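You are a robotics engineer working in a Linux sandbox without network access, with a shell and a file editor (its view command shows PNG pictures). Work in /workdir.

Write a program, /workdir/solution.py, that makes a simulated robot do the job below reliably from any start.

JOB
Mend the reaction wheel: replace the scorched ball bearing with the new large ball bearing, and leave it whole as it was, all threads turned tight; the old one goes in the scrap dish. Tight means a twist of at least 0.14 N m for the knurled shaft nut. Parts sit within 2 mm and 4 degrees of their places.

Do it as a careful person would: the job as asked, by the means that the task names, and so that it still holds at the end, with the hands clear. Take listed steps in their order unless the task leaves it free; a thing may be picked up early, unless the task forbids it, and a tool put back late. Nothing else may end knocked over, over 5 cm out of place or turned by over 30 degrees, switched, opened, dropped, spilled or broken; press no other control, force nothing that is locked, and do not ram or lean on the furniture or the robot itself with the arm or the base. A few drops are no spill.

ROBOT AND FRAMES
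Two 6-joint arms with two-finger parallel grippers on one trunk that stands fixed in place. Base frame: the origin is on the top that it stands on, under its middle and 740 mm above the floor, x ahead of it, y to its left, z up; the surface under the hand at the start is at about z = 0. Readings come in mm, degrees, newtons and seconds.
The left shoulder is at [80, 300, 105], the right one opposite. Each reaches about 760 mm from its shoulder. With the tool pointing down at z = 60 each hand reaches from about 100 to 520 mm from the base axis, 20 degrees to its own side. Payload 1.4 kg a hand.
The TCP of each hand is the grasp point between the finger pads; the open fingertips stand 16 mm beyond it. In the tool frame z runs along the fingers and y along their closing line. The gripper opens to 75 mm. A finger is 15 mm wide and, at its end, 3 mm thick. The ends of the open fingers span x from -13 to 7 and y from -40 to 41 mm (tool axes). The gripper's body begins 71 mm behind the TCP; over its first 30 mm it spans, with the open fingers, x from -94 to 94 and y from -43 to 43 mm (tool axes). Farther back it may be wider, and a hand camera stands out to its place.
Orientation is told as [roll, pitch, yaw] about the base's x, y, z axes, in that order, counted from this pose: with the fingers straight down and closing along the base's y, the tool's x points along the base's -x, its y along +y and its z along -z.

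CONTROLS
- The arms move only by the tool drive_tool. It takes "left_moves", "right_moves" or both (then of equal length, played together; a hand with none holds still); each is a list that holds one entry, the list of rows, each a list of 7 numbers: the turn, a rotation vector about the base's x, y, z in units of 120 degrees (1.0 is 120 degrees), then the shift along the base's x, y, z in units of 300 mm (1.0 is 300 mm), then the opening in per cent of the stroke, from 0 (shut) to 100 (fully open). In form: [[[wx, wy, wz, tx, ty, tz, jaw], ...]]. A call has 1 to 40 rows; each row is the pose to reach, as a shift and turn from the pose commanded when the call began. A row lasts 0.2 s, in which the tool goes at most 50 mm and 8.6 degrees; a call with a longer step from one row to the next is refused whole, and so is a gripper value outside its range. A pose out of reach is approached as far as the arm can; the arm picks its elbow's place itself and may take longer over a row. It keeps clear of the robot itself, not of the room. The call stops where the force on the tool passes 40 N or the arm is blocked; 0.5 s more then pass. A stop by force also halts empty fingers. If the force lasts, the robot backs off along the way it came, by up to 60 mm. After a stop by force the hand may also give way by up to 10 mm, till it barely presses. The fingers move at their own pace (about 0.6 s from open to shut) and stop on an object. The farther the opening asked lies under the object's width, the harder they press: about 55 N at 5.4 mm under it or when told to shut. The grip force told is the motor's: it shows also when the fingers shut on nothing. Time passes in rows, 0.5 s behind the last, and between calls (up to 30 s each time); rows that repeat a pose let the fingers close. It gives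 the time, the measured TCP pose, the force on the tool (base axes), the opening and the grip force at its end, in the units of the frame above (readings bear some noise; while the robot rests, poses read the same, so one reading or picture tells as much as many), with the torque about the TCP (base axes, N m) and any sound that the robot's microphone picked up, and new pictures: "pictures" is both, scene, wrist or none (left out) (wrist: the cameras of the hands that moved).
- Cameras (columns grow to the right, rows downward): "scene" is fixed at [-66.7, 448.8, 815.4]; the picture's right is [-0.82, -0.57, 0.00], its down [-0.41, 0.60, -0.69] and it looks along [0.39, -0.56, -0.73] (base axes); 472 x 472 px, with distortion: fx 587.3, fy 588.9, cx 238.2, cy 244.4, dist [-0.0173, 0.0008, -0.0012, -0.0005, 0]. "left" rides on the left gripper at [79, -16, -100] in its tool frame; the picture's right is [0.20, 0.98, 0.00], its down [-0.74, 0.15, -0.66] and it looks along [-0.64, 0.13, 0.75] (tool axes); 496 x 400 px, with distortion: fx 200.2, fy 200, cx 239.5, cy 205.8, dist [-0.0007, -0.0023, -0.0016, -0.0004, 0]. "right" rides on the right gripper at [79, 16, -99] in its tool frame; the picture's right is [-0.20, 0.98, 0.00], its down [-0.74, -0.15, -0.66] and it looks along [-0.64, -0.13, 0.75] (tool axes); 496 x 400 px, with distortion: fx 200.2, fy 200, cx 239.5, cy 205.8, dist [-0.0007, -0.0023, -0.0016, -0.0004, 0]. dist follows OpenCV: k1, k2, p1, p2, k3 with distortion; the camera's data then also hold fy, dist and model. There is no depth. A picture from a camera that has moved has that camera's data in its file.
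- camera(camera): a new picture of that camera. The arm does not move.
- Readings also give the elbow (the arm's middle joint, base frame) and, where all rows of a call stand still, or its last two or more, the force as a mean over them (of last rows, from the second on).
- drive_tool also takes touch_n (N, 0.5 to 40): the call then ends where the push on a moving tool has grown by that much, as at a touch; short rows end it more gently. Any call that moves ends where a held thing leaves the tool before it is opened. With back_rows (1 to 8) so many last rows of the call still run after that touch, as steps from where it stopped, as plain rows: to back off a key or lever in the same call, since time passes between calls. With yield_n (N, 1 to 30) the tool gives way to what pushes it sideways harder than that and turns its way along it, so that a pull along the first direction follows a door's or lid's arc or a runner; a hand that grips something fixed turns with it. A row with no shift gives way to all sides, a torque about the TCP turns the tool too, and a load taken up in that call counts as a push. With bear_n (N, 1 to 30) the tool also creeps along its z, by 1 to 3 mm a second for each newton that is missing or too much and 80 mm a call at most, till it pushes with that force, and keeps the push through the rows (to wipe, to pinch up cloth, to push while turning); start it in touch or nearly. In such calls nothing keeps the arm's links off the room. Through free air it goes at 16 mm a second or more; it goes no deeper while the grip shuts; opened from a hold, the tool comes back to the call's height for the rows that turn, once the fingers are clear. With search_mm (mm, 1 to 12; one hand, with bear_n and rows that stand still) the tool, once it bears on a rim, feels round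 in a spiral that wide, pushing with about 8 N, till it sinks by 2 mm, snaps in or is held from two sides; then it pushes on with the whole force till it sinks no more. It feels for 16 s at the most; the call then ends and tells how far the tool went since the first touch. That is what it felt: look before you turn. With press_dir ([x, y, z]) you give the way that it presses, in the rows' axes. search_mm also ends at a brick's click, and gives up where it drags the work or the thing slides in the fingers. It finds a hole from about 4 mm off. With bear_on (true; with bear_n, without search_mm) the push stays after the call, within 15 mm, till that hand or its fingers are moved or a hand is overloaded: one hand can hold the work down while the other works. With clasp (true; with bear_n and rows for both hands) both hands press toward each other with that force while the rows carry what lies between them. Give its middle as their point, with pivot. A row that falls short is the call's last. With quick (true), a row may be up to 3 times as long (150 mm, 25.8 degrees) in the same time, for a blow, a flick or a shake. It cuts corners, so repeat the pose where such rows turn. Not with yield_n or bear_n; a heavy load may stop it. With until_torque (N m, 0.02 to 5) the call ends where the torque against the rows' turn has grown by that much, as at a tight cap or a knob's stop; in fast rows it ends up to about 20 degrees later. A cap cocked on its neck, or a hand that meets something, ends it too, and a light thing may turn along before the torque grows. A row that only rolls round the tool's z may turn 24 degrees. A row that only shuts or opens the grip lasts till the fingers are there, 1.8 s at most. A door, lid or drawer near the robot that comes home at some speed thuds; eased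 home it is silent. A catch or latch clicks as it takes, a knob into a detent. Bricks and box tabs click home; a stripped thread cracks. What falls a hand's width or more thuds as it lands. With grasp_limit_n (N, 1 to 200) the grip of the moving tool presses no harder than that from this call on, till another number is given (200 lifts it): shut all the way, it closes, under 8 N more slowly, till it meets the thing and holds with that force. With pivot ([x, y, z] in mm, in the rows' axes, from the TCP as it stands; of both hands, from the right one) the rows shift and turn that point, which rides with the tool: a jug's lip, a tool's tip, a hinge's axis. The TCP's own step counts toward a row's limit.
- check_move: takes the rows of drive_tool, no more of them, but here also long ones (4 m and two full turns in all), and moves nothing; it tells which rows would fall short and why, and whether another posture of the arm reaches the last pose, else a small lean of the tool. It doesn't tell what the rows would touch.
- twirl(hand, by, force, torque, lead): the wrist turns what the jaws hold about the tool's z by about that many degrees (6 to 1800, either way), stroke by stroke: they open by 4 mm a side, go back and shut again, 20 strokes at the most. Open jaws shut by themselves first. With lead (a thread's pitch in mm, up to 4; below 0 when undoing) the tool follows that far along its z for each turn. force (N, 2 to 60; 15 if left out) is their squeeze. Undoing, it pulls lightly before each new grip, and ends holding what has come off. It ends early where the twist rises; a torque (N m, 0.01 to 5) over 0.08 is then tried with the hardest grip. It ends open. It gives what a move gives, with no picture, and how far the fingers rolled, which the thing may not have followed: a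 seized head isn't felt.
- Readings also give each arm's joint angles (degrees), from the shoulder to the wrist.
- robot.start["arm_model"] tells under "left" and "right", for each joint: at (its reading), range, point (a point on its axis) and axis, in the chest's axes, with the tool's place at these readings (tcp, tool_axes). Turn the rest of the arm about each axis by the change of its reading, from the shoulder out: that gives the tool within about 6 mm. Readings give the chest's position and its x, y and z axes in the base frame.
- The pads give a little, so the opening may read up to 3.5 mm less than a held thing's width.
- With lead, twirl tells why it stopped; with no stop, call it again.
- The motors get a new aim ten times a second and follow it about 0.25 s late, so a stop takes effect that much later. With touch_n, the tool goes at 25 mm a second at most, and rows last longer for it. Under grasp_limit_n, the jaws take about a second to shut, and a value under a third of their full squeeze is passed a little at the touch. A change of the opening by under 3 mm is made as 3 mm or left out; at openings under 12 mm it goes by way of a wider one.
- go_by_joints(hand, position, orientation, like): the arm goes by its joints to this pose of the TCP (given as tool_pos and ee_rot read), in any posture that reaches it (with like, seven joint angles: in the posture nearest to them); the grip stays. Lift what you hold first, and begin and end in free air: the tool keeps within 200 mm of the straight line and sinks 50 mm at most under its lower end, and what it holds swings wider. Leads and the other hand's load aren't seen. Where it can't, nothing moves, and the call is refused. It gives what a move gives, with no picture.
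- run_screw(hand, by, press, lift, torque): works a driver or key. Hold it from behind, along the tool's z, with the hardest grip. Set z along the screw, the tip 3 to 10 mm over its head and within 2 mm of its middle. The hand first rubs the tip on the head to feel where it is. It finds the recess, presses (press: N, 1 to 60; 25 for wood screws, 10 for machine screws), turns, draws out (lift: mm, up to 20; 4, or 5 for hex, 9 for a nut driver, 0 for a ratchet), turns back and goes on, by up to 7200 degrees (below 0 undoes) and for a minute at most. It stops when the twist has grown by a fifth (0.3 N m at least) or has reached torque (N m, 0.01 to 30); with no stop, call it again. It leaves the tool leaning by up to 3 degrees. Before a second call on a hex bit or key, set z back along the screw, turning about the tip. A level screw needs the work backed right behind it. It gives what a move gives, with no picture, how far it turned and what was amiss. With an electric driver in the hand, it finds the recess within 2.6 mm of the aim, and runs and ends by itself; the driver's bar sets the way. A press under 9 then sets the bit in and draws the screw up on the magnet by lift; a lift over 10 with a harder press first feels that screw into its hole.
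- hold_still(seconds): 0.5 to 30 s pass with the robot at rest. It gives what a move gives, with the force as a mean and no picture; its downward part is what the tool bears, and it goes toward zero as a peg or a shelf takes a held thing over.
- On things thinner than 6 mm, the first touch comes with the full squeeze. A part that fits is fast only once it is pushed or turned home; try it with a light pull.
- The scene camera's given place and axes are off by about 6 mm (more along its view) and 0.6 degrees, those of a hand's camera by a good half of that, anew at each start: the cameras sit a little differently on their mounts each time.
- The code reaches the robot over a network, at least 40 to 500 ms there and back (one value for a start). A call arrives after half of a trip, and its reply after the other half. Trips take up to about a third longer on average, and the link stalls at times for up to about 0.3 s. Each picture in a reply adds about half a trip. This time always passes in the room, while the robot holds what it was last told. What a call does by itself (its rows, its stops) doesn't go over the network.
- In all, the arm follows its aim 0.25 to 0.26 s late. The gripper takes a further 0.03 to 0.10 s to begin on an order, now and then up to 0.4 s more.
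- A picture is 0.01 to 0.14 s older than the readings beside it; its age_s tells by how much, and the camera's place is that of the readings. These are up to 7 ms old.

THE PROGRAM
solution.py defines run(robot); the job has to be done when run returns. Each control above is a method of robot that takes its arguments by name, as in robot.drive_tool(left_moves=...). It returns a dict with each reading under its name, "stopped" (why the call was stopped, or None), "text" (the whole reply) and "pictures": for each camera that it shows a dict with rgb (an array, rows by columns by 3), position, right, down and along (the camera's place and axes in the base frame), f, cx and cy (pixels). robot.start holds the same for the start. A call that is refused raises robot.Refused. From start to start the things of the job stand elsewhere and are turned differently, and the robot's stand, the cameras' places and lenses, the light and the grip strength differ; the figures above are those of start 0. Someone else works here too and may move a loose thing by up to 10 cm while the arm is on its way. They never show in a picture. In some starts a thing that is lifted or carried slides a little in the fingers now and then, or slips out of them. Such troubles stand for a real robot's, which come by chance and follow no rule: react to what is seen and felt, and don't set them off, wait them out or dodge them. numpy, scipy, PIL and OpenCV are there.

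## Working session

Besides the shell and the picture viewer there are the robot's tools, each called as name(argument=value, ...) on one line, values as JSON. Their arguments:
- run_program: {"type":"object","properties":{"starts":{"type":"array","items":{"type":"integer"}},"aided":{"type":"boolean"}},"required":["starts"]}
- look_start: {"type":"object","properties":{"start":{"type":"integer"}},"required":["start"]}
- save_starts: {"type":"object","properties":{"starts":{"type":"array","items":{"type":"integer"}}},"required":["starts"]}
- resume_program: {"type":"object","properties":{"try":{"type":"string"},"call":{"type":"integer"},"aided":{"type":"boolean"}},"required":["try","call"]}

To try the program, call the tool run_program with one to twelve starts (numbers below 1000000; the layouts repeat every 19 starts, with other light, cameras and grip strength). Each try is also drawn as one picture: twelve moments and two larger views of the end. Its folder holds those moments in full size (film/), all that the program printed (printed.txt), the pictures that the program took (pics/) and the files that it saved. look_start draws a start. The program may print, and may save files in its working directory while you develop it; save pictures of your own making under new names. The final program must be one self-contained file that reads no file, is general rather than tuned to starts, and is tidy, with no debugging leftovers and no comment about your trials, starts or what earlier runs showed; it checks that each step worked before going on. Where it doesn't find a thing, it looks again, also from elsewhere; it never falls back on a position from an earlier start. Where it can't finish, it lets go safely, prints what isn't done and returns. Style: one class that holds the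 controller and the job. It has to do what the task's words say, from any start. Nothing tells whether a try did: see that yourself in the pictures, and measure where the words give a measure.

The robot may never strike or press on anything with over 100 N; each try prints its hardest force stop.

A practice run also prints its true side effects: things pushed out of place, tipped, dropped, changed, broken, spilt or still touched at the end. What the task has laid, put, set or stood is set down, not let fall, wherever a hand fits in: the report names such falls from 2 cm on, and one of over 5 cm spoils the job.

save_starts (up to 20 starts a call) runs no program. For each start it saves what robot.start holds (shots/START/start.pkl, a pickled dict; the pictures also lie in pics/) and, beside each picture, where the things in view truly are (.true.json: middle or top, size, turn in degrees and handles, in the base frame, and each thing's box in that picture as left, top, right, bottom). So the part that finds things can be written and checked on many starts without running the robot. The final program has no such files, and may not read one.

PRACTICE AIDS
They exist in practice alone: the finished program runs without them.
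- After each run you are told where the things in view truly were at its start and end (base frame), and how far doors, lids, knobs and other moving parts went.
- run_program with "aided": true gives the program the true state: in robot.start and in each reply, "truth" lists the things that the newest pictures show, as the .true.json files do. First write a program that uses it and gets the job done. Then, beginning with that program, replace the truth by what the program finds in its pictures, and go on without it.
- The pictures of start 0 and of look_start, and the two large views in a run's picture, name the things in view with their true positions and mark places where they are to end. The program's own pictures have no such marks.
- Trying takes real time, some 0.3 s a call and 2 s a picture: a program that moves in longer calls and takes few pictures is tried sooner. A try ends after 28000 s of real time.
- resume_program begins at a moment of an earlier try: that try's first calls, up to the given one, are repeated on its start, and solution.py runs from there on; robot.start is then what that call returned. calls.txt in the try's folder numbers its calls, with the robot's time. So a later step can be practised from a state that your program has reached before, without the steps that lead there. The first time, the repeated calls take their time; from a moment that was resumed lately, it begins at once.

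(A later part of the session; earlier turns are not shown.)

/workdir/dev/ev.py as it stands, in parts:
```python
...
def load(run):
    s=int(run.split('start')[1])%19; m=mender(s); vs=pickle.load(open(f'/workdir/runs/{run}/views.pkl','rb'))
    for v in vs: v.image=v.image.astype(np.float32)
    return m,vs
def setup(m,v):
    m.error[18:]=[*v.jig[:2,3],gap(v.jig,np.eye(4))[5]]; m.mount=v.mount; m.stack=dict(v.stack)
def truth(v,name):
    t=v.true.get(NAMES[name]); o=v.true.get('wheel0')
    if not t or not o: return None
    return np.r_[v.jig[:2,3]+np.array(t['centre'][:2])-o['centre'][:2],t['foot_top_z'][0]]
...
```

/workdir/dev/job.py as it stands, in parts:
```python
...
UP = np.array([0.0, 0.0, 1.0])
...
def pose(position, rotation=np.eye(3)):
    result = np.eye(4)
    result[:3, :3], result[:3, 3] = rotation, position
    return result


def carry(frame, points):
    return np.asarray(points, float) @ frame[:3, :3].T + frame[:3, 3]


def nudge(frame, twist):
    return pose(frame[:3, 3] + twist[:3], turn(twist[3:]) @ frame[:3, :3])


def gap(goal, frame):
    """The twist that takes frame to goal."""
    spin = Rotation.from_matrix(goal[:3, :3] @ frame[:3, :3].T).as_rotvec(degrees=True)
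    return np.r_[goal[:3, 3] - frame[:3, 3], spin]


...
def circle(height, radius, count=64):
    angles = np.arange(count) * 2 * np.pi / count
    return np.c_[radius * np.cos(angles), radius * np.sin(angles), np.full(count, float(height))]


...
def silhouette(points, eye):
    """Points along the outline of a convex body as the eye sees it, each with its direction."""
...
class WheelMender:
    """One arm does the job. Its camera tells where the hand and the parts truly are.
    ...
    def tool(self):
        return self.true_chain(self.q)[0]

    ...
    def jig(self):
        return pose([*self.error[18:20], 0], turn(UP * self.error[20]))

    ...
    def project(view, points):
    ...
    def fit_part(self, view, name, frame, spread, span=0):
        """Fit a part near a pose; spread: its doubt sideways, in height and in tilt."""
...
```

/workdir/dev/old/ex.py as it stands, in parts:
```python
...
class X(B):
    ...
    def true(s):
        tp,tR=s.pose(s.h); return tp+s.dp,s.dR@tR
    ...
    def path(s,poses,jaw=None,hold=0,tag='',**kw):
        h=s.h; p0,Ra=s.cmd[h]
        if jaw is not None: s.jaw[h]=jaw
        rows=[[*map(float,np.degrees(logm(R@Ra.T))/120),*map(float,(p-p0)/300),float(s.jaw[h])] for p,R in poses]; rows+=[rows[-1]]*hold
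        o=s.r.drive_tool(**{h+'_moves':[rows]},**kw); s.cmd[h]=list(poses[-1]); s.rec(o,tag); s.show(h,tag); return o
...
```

View /tmp/a.png

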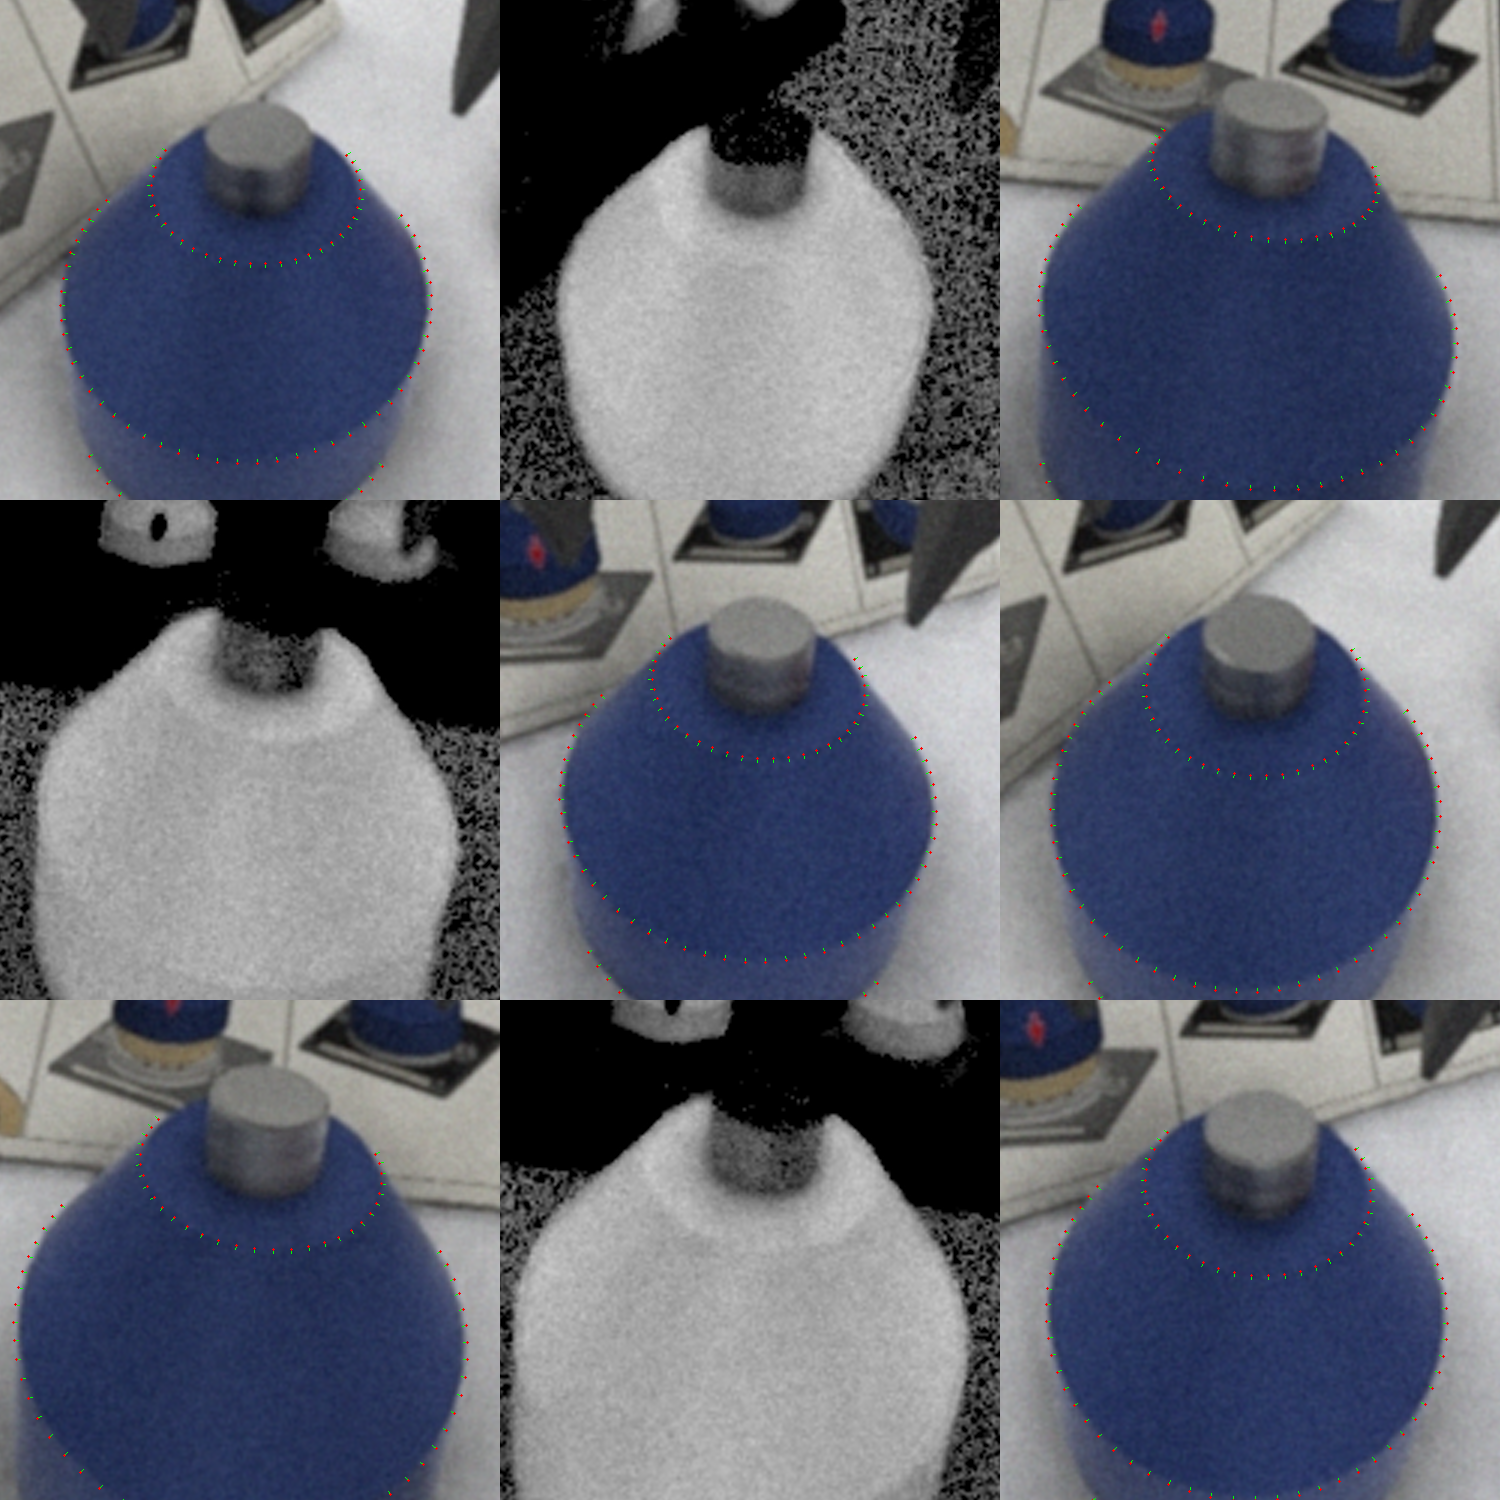

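```bash
cd /workdir; cat > /tmp/cov.py <<'E'
import sys; sys.path.insert(0,'/workdir/dev')
from ev import *
import glob, multiprocessing as mp
cv2.setNumThreads(1)
A=WheelMender.part_outline
BODY_=np.vstack([circle(h,r,40) for h,r in [(0,56.5),(34.7,56.5),(68.8,30.1)]])
def sil(eye): return silhouette(BODY_,eye)*[1,1,1,-1,-1,-1]
def top(eye):
    e=A('cover',eye); return e[e[:,2]>60]
V={'A':A,'B':lambda n,e:sil(e),'C':lambda n,e:np.vstack([sil(e),top(e)]),'D':lambda n,e:np.vstack([sil(e),A(n,e)])}
def job(run):
    m,vs=load(run); R=[]; rng=np.random.default_rng(0)
    for v in vs:
        setup(m,v); t=truth(v,'cover'); tr=v.true.get('wheel cover')
        if v.held and v.held.name=='cover': kind='held'; T=v.tool@v.held.pose
        elif 'cover' in v.stack and v.stack['cover']<1: kind='wheel'; T=v.jig@pose(UP*18)
        elif t is not None and abs(t[2])<1 and tr['tilt']<2: kind='table'; T=pose(t)
        else: continue
        c=carry(T,UP*40); p=m.project(v,c); d=np.linalg.norm(c-v.eye)
        if (c-v.eye)@v.camera[:3,2]<60 or not(100<p[0]<400 and 40<p[1]<260) or d>300: continue
        S=nudge(T,np.r_[rng.normal(0,1,3),rng.normal(0,1,2),0]); row={}
        for k,fn in V.items():
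            WheelMender.part_outline=staticmethod(fn)
            f=m.fit_part(v,'cover',S,(2,2,2),4); row[k]=[f.count,f.share,*gap(f.pose,T)[:5],*np.sqrt(np.diag(f.doubt))[:5]]
        R.append((run,v.n,kind,row))
    return R
runs=[p.split('/')[3] for a in sys.argv[1:] for p in sorted(glob.glob(f'/workdir/runs/{a}*/views.pkl'))]
with mp.Pool(2) as P: R=sum(P.map(job,runs),[])
pickle.dump(R,open('/tmp/cov.pkl','wb'))
for kind in ('wheel','table','held'):
    for k in V:
        a=np.array([r[3][k] for r in R if r[2]==kind])
        print(kind,k,len(a),'count',np.percentile(a[:,0],[2,50]),'share',np.percentile(a[:,1],[0,2,10,50]),'mean',a[:,2:7].mean(0),'sd',a[:,2:7].std(0),'doubt',np.median(a[:,7:],0))
E
time python3 /tmp/cov.py 044 053 2>&1 | tail -14
```

```text
wheel A 164 count [41.78 58.  ] share [0.4  0.43 0.48 0.6 ] mean [ 0.45 -0.39  0.25 -0.18 -0.51] sd [0.57 0.42 0.9  0.54 0.56] doubt [0.11 0.11 0.19 0.14 0.13]
wheel B 164 count [76.26 98.  ] share [0.57 0.59 0.63 0.71] mean [ 0.01 -0.14  0.98  0.36  0.47] sd [0.24 0.42 0.62 0.73 0.77] doubt [0.07 0.08 0.12 0.22 0.23]
wheel C 164 count [ 77.  107.5] share [0.41 0.51 0.54 0.64] mean [ 0.03 -0.18  0.82  0.26  0.33] sd [0.35 0.45 0.63 0.96 1.08] doubt [0.06 0.06 0.12 0.1  0.09]
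wheel D 164 count [114. 150.] share [0.5  0.52 0.56 0.64] mean [ 0.3  -0.3   0.69 -0.16 -0.38] sd [0.27 0.39 0.73 0.54 0.38] doubt [0.05 0.05 0.1  0.09 0.08]
table A 110 count [21.18 55.5 ] share [0.17 0.3  0.35 0.64] mean [-2.56 -0.16  1.9   0.08  0.16] sd [1.92 1.72 1.13 1.07 1.  ] doubt [0.13 0.1  0.17 0.14 0.14]
table B 110 count [58.36 88.  ] share [0.46 0.52 0.56 0.67] mean [-1.67  0.02  2.08  0.22 -0.93] sd [1.98 1.48 1.01 0.75 0.72] doubt [0.08 0.09 0.1  0.22 0.22]
table C 110 count [62.18 94.  ] share [0.36 0.38 0.47 0.6 ] mean [-1.84  0.06  1.92  0.29 -0.31] sd [1.96 1.51 1.05 0.74 0.67] doubt [0.07 0.07 0.11 0.12 0.1 ]
table D 110 count [ 76.18 129.  ] share [0.38 0.42 0.46 0.62] mean [-1.94  0.03  1.98  0.31 -0.47] sd [1.92 1.56 1.05 0.81 0.63] doubt [0.07 0.06 0.09 0.12 0.11]
held A 155 count [35.08 48.  ] share [0.24 0.41 0.48 0.56] mean [ 0.18 -0.19  0.04 -0.05 -0.15] sd [0.69 0.62 0.99 0.57 0.48] doubt [0.13 0.1  0.15 0.13 0.14]
held B 155 count [70.16 86.  ] share [0.52 0.58 0.63 0.69] mean [ 0.67 -0.25  0.31  0.12 -0.54] sd [0.73 0.52 0.95 0.63 0.88] doubt [0.07 0.07 0.12 0.2  0.21]
held C 155 count [76.08 94.  ] share [0.46 0.49 0.54 0.61] mean [ 0.65 -0.27  0.14  0.02 -0.38] sd [0.72 0.55 1.   0.55 0.47] doubt [0.05 0.06 0.11 0.1  0.08]
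held D 155 count [101.08 128.  ] share [0.44 0.49 0.55 0.62] mean [ 0.64 -0.27  0.12  0.01 -0.54] sd [0.72 0.54 1.03 0.62 0.52] doubt [0.05 0.05 0.09 0.1  0.08]
real	0m14.940s
user	0m22.438s
sys	0m3.141s
```

```bash
cd /workdir; ls; ls dev; wc -l dev/p*.py; ls runs | tail -50
```

```text
dev
pics
runs
shots
solution.py
start0
__pycache__
bak1
bak2
bak3
bak4
bak5
bak6
bak7
bak8
build.py
dbg.py
ed.py
env.py
ev.py
ex_chk.py
ex_flip.py
ex_move.py
ex_nut.py
ex_tpl.py
final_020.py
final_029.py
final_045.py
job.py
mk.py
mock.py
mont.py
off.py
old
p0_head.py
p1_arm.py
p2_eye.py
p3_hand.py
p4_job.py
p5_back.py
p9_main.py
plot.py
x_320.py
x_help.py
x_probe.py
  220 dev/p0_head.py
  225 dev/p1_arm.py
  454 dev/p2_eye.py
  155 dev/p3_hand.py
  377 dev/p4_job.py
  240 dev/p5_back.py
   91 dev/p9_main.py
   14 dev/plot.py
 1776 total
045_start302
045_start303
045_start304
045_start305
045_start306
045_start307
045_start308
045_start309
045_start310
045_start311
046_start312
046_start313
046_start314
046_start315
046_start316
046_start317
046_start318
046_start319
046_start320
046_start321
046_start322
046_start323
048_start320
049_start320
050_start114
050_start115
050_start116
050_start117
050_start118
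050_start119
050_start120
050_start121
050_start122
050_start123
050_start124
050_start130
051_start119
052_start116
053_start125
053_start126
053_start127
053_start128
053_start129
053_start131
053_start132
053_start133
053_start134
053_start135
053_start137
053_start143
```

```bash
cd /workdir/dev; cat p0_head.py p1_arm.py
```

```text
"""Mend the reaction wheel: swap its scorched ball bearing for the new one.

Lengths are in mm, angles in degrees, forces in N. A pose is a 4 x 4 matrix in the base frame, and
a twist is a shift and a rotation vector about the pose's own origin, both along the base's axes.
"""
from copy import copy
from functools import partial
from itertools import product
from types import SimpleNamespace

import cv2
import numpy as np
from scipy import linalg, ndimage
from scipy.spatial.transform import Rotation

UP = np.array([0.0, 0.0, 1.0])
DOWN = np.diag([-1.0, 1.0, -1.0])

# Joints: spring rate in N mm per degree, the lag that friction causes, the gears' play each way.
STIFFNESS = np.array([1400.0, 1400.0, 1400.0, 175.0, 175.0, 87.0])
FRICTION = np.array([0.45, 0.7, 0.6, 0.3, 0.5, 0.65])
BACKLASH = np.array([0.15, 0, 0, 0, 0.1, 0.15])
SLACK = 1.5  # how much of the margin to its limits a joint may use once a move is planned

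# Hand, in tool axes. A finger's y counts outward from its pad.
FINGER_EDGE = np.array([[-32.9, 0, -20], [-6.06, 0, 16], [7, 0, 16], [7, 2.72, 16],
                        [7, 7.5, -11.2], [7, 23.7, -50]])
FINGER_SECTIONS = [(16, -6.1, 2.8), (-11.2, -26.4, 7.5), (-60, -63, 28)]  # z, least x, thickness
BODY = [(-94, 5), (-45, 45), (-190, -66)]
CAMERA_BODY = [(55, 105), (-38, 38), (-135, -76)]
CARRIAGE = [(-95, -70), (5, 36), (-70, -52)]  # at the root of each finger
PAD_MIDDLE = np.array([-1.0, 0.0, 10.0])
PICK_LEANS = range(-35, 36, 5)  # how far the hand may lean outward to pick a part up
PUT_LEANS = (-8, 42)  # and to put it down

# Weights on linear red, green and blue that bring a colour out.
LIGHT = np.array([1, 1, 1], np.float32) / 3
WARM = np.array([1, 0, -1], np.float32)
BLUE = -WARM
NOT_RED = np.array([-0.4, 0.7, 0.7], np.float32)


def warm_hue(low, high, least):
    """A test for colours between red (0) and yellow (1) that are at least that strong."""
    return lambda r, g, b: ((r - b > least) & (r > 1.8 * b)
                            & (g - b > low * (r - b)) & (g - b < high * (r - b)))


def is_blue(r, g, b):
    return (b - r > 0.04) & (b > 1.7 * r)


def is_dim(r, g, b):
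    return g < 0.45


def is_dark_spot(r, g, b):
    surround = cv2.morphologyEx(g.copy(), cv2.MORPH_CLOSE, np.ones((21, 21), np.uint8))
    return g < np.minimum(0.45 * surround, 0.1)


def part_model(profile, rings, slope=0.0, under=None, lip=None, tint=None, **figures):
    return SimpleNamespace(profile=profile, radius=profile[0][1], top=profile[-1][0], rings=rings,
                           slope=slope, under=under, lip=lip,
                           tint=tint or (rings[0][1] + rings[1][1]) / 2, **figures)


def bearing_model(radius, rings, **figures):
    return part_model([(0, radius), (10, radius)], rings, under=rings, width=2 * radius, weight=0.4,
                      **figures)


# profile: (height, radius) from the foot up; seat: the foot's height in the wheel; gates: heights
# over the seat at which it is centred on its way down; snug: the height under which the wheel holds
# it; width: the diameter that is gripped; toe: the fingertips' height over the foot in a grip.
# rings: (height, radius, side) of round edges, side being 1 where the channel rises outward by at
# least step; slope: how steeply the face falls away at them; under: the rings that it shows when
# turned over; lip: the radius of an edge at the foot, of which only the near side shows; tint: the
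# radius at which its colour shows best.
PARTS = {
    'cover': part_model(
        [(0, 56.5), (34, 56.5), (68, 30), (86, 15)], [(68.8, 30.1, 1), (34.7, 56.5, -1)], slope=1.4,
        lip=56.5, seat=18, gates=(68, 12), snug=8, width=30, toe=70.5, weight=2.0,
        colour=is_blue, channel=BLUE, step=0.012),
    'nut': part_model(
        [(0, 14), (14, 14)], [(14, 4.4, 1), (14, 14, 1)], under=[(14, 4.4, 1), (12, 14, 1)],
        lip=8.1, seat=65, gates=(13.5,), snug=7, width=28, toe=2.5, weight=0.5,
        colour=is_dark_spot, channel=LIGHT, step=0.02),
    'flywheel': part_model(
        [(0, 47), (14.5, 47), (37, 14)], [(14.5, 38, 1), (14.5, 46.95, -1)],
        seat=27, gates=(53,), snug=38, width=43, toe=14, weight=3.7,
        colour=warm_hue(0.35, 0.7, 0.05), channel=WARM, step=0.03),
    'small bearing': bearing_model(
        14, [(10.3, 8.6, 1), (10.3, 11.2, -1)], seat=54, gates=(26, 14), snug=10, toe=3,
        colour=is_blue, channel=BLUE, step=0.02),
    'old bearing': bearing_model(
        16, [(10.5, 8.9, -1), (10.5, 13, 1)], seat=26, gates=(), snug=38, toe=1,
        colour=warm_hue(0.15, 0.45, 0.015), tint=7, channel=WARM, step=0.004),
    'new bearing': bearing_model(
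        16, [(10.7, 8.9, 1), (10.7, 12.9, -1)], seat=26, gates=(54, 41), snug=38, toe=1,
        colour=warm_hue(0.09, 0.35, 0.25), channel=WARM, step=0.06),
}
# Ways in which a dropped part may lie: (tilt, count of directions), and heights on the jig.
TILTS = [(0, 1), (22, 6), (45, 10), (68, 12), (90, 14)]
LEDGES = (8, 22, 40, 62)
DISH = SimpleNamespace(spans=[(-55, 55), (-40, 40), (0, 22)], top=22, floor=4,
                       colour=warm_hue(-0.15, 0.08, 0.07))
PLATE = np.array([[75.0, -80], [75, 80], [-75, 80], [-75, -80]])
LABEL = np.array([[-61.5, -60], [-72.3, -60], [-72.3, 60], [-61.5, 60]])
PLATE_TOP = 8.0
TRAY = [(8, 57), (24, 57), (36, 16), (76, 5)]
SHAFT_TIP = 75.0
PITCH = 1.25
ATTEMPTS = 7  # tries at each step
SETBACKS = (RuntimeError, LookupError, ValueError, cv2.error)
HOME = 2.0  # a part that is seen lower than this over its seat is home
TIGHT = 0.2  # N m at which a stroke ends; 0.14 is asked for
NUT_SQUEEZE = 42  # holds that twist, but lets the fingers slip before the thread is overloaded
STROKE = 110.0  # the hand rolls this far each way to turn the nut
# Places to look from: the hand's distance from its column, height and outward lean.
HIGH_STAND = (205, 200, 12)
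SEARCH_STANDS = [(190, 135, -8), (260, 160, 6), (360, 160, 14), (450, 150, 22)]
SIDE_ROOM = (330, 250)  # how far a search may go out past a column: high up, and near the table
REST = (-48, 227, 185, 10)  # where the idle hand waits; its direction comes first
OTHER = {'left': 'right', 'right': 'left'}
LEAFLET_GAP = 150.0  # nothing that is nearer behind the shaft is taken for the leaflet's print
WIDE_REACHES = (12, 8, 5, 3, 2, 1.5)  # pixels searched for edges while the arm's errors are unknown


def turn(vector):
    return cv2.Rodrigues(np.radians(np.asarray(vector, float)))[0]


def pose(position, rotation=np.eye(3)):
    result = np.eye(4)
    result[:3, :3], result[:3, 3] = rotation, position
    return result


def carry(frame, points):
    return np.asarray(points, float) @ frame[:3, :3].T + frame[:3, 3]


def nudge(frame, twist):
    return pose(frame[:3, 3] + twist[:3], turn(twist[3:]) @ frame[:3, :3])


def gap(goal, frame):
    """The twist that takes frame to goal."""
    spin = Rotation.from_matrix(goal[:3, :3] @ frame[:3, :3].T).as_rotvec(degrees=True)
    return np.r_[goal[:3, 3] - frame[:3, 3], spin]


def unit(vectors):
    return vectors / (np.linalg.norm(vectors, axis=-1, keepdims=True) + 1e-12)


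def angle(first, second):
    return np.degrees(np.arctan2(np.linalg.norm(np.cross(first, second)), first @ second))


def tilt_to(start, end):
    """The least rotation that takes one direction to another."""
    return turn(unit(np.cross(start, end)) * angle(start, end))


def about(point, rotation):
    return pose(point - rotation @ point, rotation)


def turned_over(name, frame):
    return frame @ about(UP * PARTS[name].top / 2, DOWN)


def leaning(lean):
    """The base's axes in tool axes while the hand leans outward, its camera's side down."""
    return turn([0, lean, 0]) @ DOWN


def circle(height, radius, count=64):
    angles = np.arange(count) * 2 * np.pi / count
    return np.c_[radius * np.cos(angles), radius * np.sin(angles), np.full(count, float(height))]


def solid(profile):
    return np.vstack([circle(height, radius) for height, radius in profile])


def box(spans):
    return np.array(np.meshgrid(*spans), float).reshape(3, -1).T


def ring(height, radius, side):
    """Points round a level edge, each with the edge's direction."""
    points = circle(height, radius, int(20 + radius))
    return np.c_[points, side * unit(np.cross(UP, points))]


def silhouette(points, eye):
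    """Points along the outline of a convex body as the eye sees it, each with its direction."""
    ahead = unit(points.mean(axis=0) - eye)
    right = unit(np.cross(ahead, [0.3, 0.2, 1.0]))
    local = (points - eye) @ np.c_[right, np.cross(ahead, right), ahead]
    flat = (local[:, :2] / local[:, 2:]).astype(np.float32)
    hull, edges = points[cv2.convexHull(flat, clockwise=True, returnPoints=False)[:, 0]], []
    for start, end in zip(hull, np.roll(hull, -1, axis=0)):
        count = int(np.linalg.norm(end - start) / 4) + 1
        shares = (np.arange(count)[:, None] + 0.5) / count
        edges.append(np.c_[start + shares * (end - start),
                           np.tile(unit(end - start), (count, 1))])
    return np.vstack(edges)


def stroke(start, end, count):
    """Points along a straight edge, each with the edge's direction."""
    start, end = np.asarray(start, float), np.asarray(end, float)
    points = start + np.linspace(0.1, 0.9, count)[:, None] * (end - start)
    return np.c_[points, np.tile(unit(end - start), (count, 1))]


class WheelMender:
    """One arm does the job. Its camera tells where the hand and the parts truly are.

    The other arm only helps when a dropped part has rolled out of the first one's reach.
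    """

    def __init__(self, robot):
        self.robot = robot
        self.now = dict(robot.start)
        self.model = robot.start['arm_model']
        self.held = None
        self.blocked = False
        self.places = {}  # poses of the things on the table
        self.lost_at = {}  # where missing things were last
        self.snags = []  # places where something unseen was in the way
        self.wall = []  # cylinders that stand in for the leaflet
        # The parts that are in the wheel, each with its height over its seat.
        self.stack = {name: 0.0 for name in PARTS if name != 'new bearing'}
        self.aims = {hand: self.read_pose(hand) for hand in OTHER}
        self.learn_arm('left')

    # ---------------------------------------------------------------- the arm's model

    def learn_arm(self, hand):
        self.hand, model = hand, self.model[hand]
        chest = pose(self.now['chest position'], np.transpose(self.now['chest axes']))
        self.moving = np.linalg.norm(model['axis'], axis=1) > 0.5
        self.home = np.array(model['at'])[self.moving]
        self.limits = np.array(model['range'])[self.moving] + [2.5, -2.5]
        self.points = carry(chest, model['point'])[self.moving]
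        self.axes = unit(np.array(model['axis'])[self.moving] @ chest[:3, :3].T)
        tool_axes = Rotation.from_matrix(np.transpose(model['tool_axes'])).as_matrix()
        self.tool_home = chest @ pose(model['tcp'], tool_axes)
        self.column = self.points[0, :2]
        self.inward = -np.sign(self.column[1])
        self.jaw = self.now[self.hand + '_width']
        self.bias, self.lag = np.zeros(6), FRICTION.copy()
        self.force = np.zeros(3)
        # Unknowns: joint zeros, the hand's twist on its flange, a local rest, the jig's x, y, yaw.
        self.error = np.zeros(21)
        self.doubt = np.diag(np.square([1, 1, 1, 2.5, 2.5, 2.5] + [0.7] * 3 + [0.4] * 3
                                       + [1] * 3 + [0.3] * 3 + [40, 40, 10]))
        self.mount = None
        self.q = np.array(self.now[self.hand + '_joint angles'])[self.moving]
        self.read_joints()
        self.q_seen = self.q

    def read_pose(self, hand):
        spin = Rotation.from_euler('xyz', self.now[hand + '_ee_rot'], degrees=True).as_matrix()
        return pose(self.now[hand + '_tool_pos'], spin @ DOWN)

    def read_joints(self):
        """The links' angles: the motors' (from the tool's finer reading) less the gears' play."""
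        rough = np.array(self.now[self.hand + '_joint angles'])[self.moving]
        motors = self.solve(self.read_pose(self.hand), rough, self.chain)[0]
        self.q = np.clip(self.q, motors - BACKLASH, motors + BACKLASH)
        self.width = self.now[self.hand + '_width']

    def chain(self, q):
        """The tool's pose as the motors tell it, and its twist per degree of each joint."""
        frame, points, axes = np.eye(4), [], []
        for axis, point, change in zip(self.axes, self.points, q - self.home):
            points.append(carry(frame, point))
            axes.append(frame[:3, :3] @ axis)
            frame = frame @ about(point, turn(axis * change))
        tool = frame @ self.tool_home
        return tool, np.c_[np.radians(np.cross(axes, tool[:3, 3] - points)), axes].T

    def true_chain(self, q):
        tool, jacobian = self.chain(q + self.error[:6])
        mount = self.error[6:12].reshape(2, 3) @ tool[:3, :3].T
        return nudge(tool, mount.ravel() + self.error[12:18]), jacobian

    @property
    def aim(self):
        return self.aims[self.hand]

    @property
    def tool(self):
        return self.true_chain(self.q)[0]

    @property
    def jig(self):
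        return pose([*self.error[18:20], 0], turn(UP * self.error[20]))

    def solve(self, goal, q, chain=None, slack=0.0):
        """Joint angles for a pose, and whether the arm can take them."""
        weight = np.array([1, 1, 1, 3.5, 3.5, 3.5])
        for _ in range(30):
            tool, jacobian = (chain or self.true_chain)(q)
            miss = gap(goal, tool) * weight
            if np.abs(miss).max() < 0.01:
                return q, bool(np.all(np.abs(q - np.clip(q, *self.limits.T)) <= slack))
            slope = jacobian * weight[:, None]
            step = np.linalg.solve(slope.T @ slope + 0.003 * np.eye(6), slope.T @ miss)
            q = q + step * min(1, 25 / np.abs(step).max())
        return q, False

    def bearing_of(self, point):
        """The direction of a point as seen from the arm's column."""
        return np.degrees(np.arctan2(point[1] - self.column[1], point[0] - self.column[0]))

    def around(self, direction, distance, height):
        return np.r_[self.column, height] + turn(UP * direction)[:, 0] * distance

    def joints_for(self, goal, slack=0.0):
        """Joint angles for a pose with the elbow up, or None if it is out of reach."""
        direction = self.bearing_of(goal[:3, 3])
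        heading = turn(-UP * direction) @ goal[:3, 1]
        seed = np.array([self.home[0] + direction * self.axes[0, 2], 20, 95, 65, 90, 0])
        seed[5] = np.degrees(np.arctan2(-heading[0], heading[1]))
        q, good = self.solve(goal, seed, slack=slack)
        return q if good else None

    # ---------------------------------------------------------------- moving

    def call(self, control, **arguments):
        try:
            reply = getattr(self.robot, control)(**arguments)
        except self.robot.Refused as error:
            raise RuntimeError('a call was refused: %s' % error) from error
        self.now.update({'pictures': {}, 'stopped': None, **reply})
        self.read_joints()
        return reply

    def moves(self, aims):
        twists = [gap(aim, self.aim) for aim in aims]
        rows = [[*(t[3:] / 120), *(t[:3] / 300), min(self.jaw / 0.75, 100.0)] for t in twists]
        return {self.hand + '_moves': [np.array(rows).tolist()]}

    def drive(self, aims, may_stop=False, **options):
        """Send commanded poses as rows; tell whether they all ran without a stop."""
        while aims:
            batch, aims = aims[:40], aims[40:]
            extra = dict(options, pictures='none') if aims else options
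            reply = self.call('drive_tool', **self.moves(batch), **extra)
            trouble = reply['stopped'] or ', '.join(key for key in reply if 'out of reach' in key)
            self.aims[self.hand] = self.read_pose(self.hand) if trouble else batch[-1]
            self.blocked = bool(reply['stopped'])
            if self.held and trouble:
                self.call('hold_still', seconds=0.5)
            if self.held and self.width < PARTS[self.held.name].width - 6:
                name = self.held.name
                self.lost_at[name], self.held = self.load_foot(), None
                raise RuntimeError('the %s slipped out of the fingers' % name)
            if trouble and not may_stop:
                raise RuntimeError('a move was cut short: %s' % trouble)
            if trouble:
                return False
        return True

    def between(self, start, end, share):
        """Joint angles part way along a straight path that bends only to pass the arm's column."""
        q = start + share * (end - start)
        ends = np.array([self.true_chain(angles)[0][:3, 3] for angles in (start, end)])
        point = ends[0] + share * (ends[1] - ends[0])
        least = min(*np.linalg.norm(ends[:, :2] - self.column, axis=1), 200)
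        distance = max(np.linalg.norm(point[:2] - self.column), least)
        goal = pose(self.around(self.bearing_of(point), distance, point[2]),
                    self.true_chain(q)[0][:3, :3])
        exact, good = self.solve(goal, q, slack=SLACK)
        return exact if good else q

    def is_free(self, goal):
        """Whether the arm can come down to a pose, and a little aside, clear of the robot."""
        end = self.joints_for(goal)
        if end is None:
            return False
        over = self.joints_for(self.raised(goal, max(110 - goal[2, 3], 0)), SLACK)
        aims = [self.chain(self.between(self.q, over, share))[0] for share in (0.3, 0.7, 1)]
        aims += [pose(shift) @ self.chain(end)[0] for shift in circle(0, 8, 5)]
        return 'would meet' not in self.call('check_move', **self.moves(aims))['text']

    def go(self, *goals, jaw=None, push=0.0, speed=200.0, spin=35.0, free=True, **options):
        """Take the hand through true poses, bearing what it holds and pushing upward by push.

        The command leads each joint by its friction and by what its spring gives under the load.
        After a move through free air, what is still missing corrects that lead.
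        """
        path, lifts = [self.q], [self.force]
        force = UP * (push + (PARTS[self.held.name].weight if self.held else 0))
        for goal in goals:
            start, end = path[-1], self.solve(goal, path[-1], slack=SLACK)
            end = end[0] if end[1] else self.joints_for(goal, SLACK)
            if end is None:
                raise RuntimeError('a place is out of reach')
            twist = gap(goal, self.true_chain(start)[0])
            swing = max(np.linalg.norm(twist[3:]), abs(end[5] - start[5]))
            seconds = 1.6 * max(np.linalg.norm(twist[:3]) / speed, swing / spin,
                                np.linalg.norm(force - lifts[-1]) / 30)
            count = max(int(np.ceil(seconds / 0.2)), 1)
            shares = (1 - np.cos(np.pi * np.arange(1, count + 1) / count)) / 2
            path += [self.between(start, end, share) for share in shares]
            lifts += [lifts[-1] + share * (force - lifts[-1]) for share in shares]

        def give(q, lift):
            return np.degrees(self.chain(q)[1][:3].T @ lift) / STIFFNESS

        lead = self.solve(self.aim, self.q, self.chain)[0] - self.q - give(self.q, self.force)
        side = np.clip((lead - self.bias) / self.lag, -1, 1)
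        aims = []
        if jaw is not None and jaw != self.jaw:
            self.jaw, aims = jaw, [self.aim]
        for before, q, lift in zip(path, path[1:], lifts[1:]):
            side = np.clip(side + (q - before) / 0.05, -1, 1)
            angles = q + self.bias + side * self.lag + give(q, lift)
            aim = self.chain(np.clip(angles, *(self.limits + [-2, 2]).T))[0]
            last = aims[-1] if aims else self.aim
            twist = gap(aim, last)
            longest = 3 if options.get('quick') else 1
            count = int(max(np.linalg.norm(twist[:3]) / 48, np.linalg.norm(twist[3:]) / 8.3)
                        / longest) + 1
            aims += [nudge(last, twist * k / count) for k in range(1, count + 1)]
        self.force, self.q = force, path[max(len(path) - 4, 0)]
        done = self.drive(aims, **options)
        if done and free:
            miss = np.clip(path[-1] - self.q, -0.6, 0.6) * (np.abs(side) > 0.99)
            self.bias += 0.45 * miss
            self.lag = np.clip(self.lag + 0.25 * side * miss, FRICTION / 2, FRICTION * 2)
        return done

    def set_jaw(self, width, **options):
        self.jaw = width
        return self.drive([self.aim], **options)
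```

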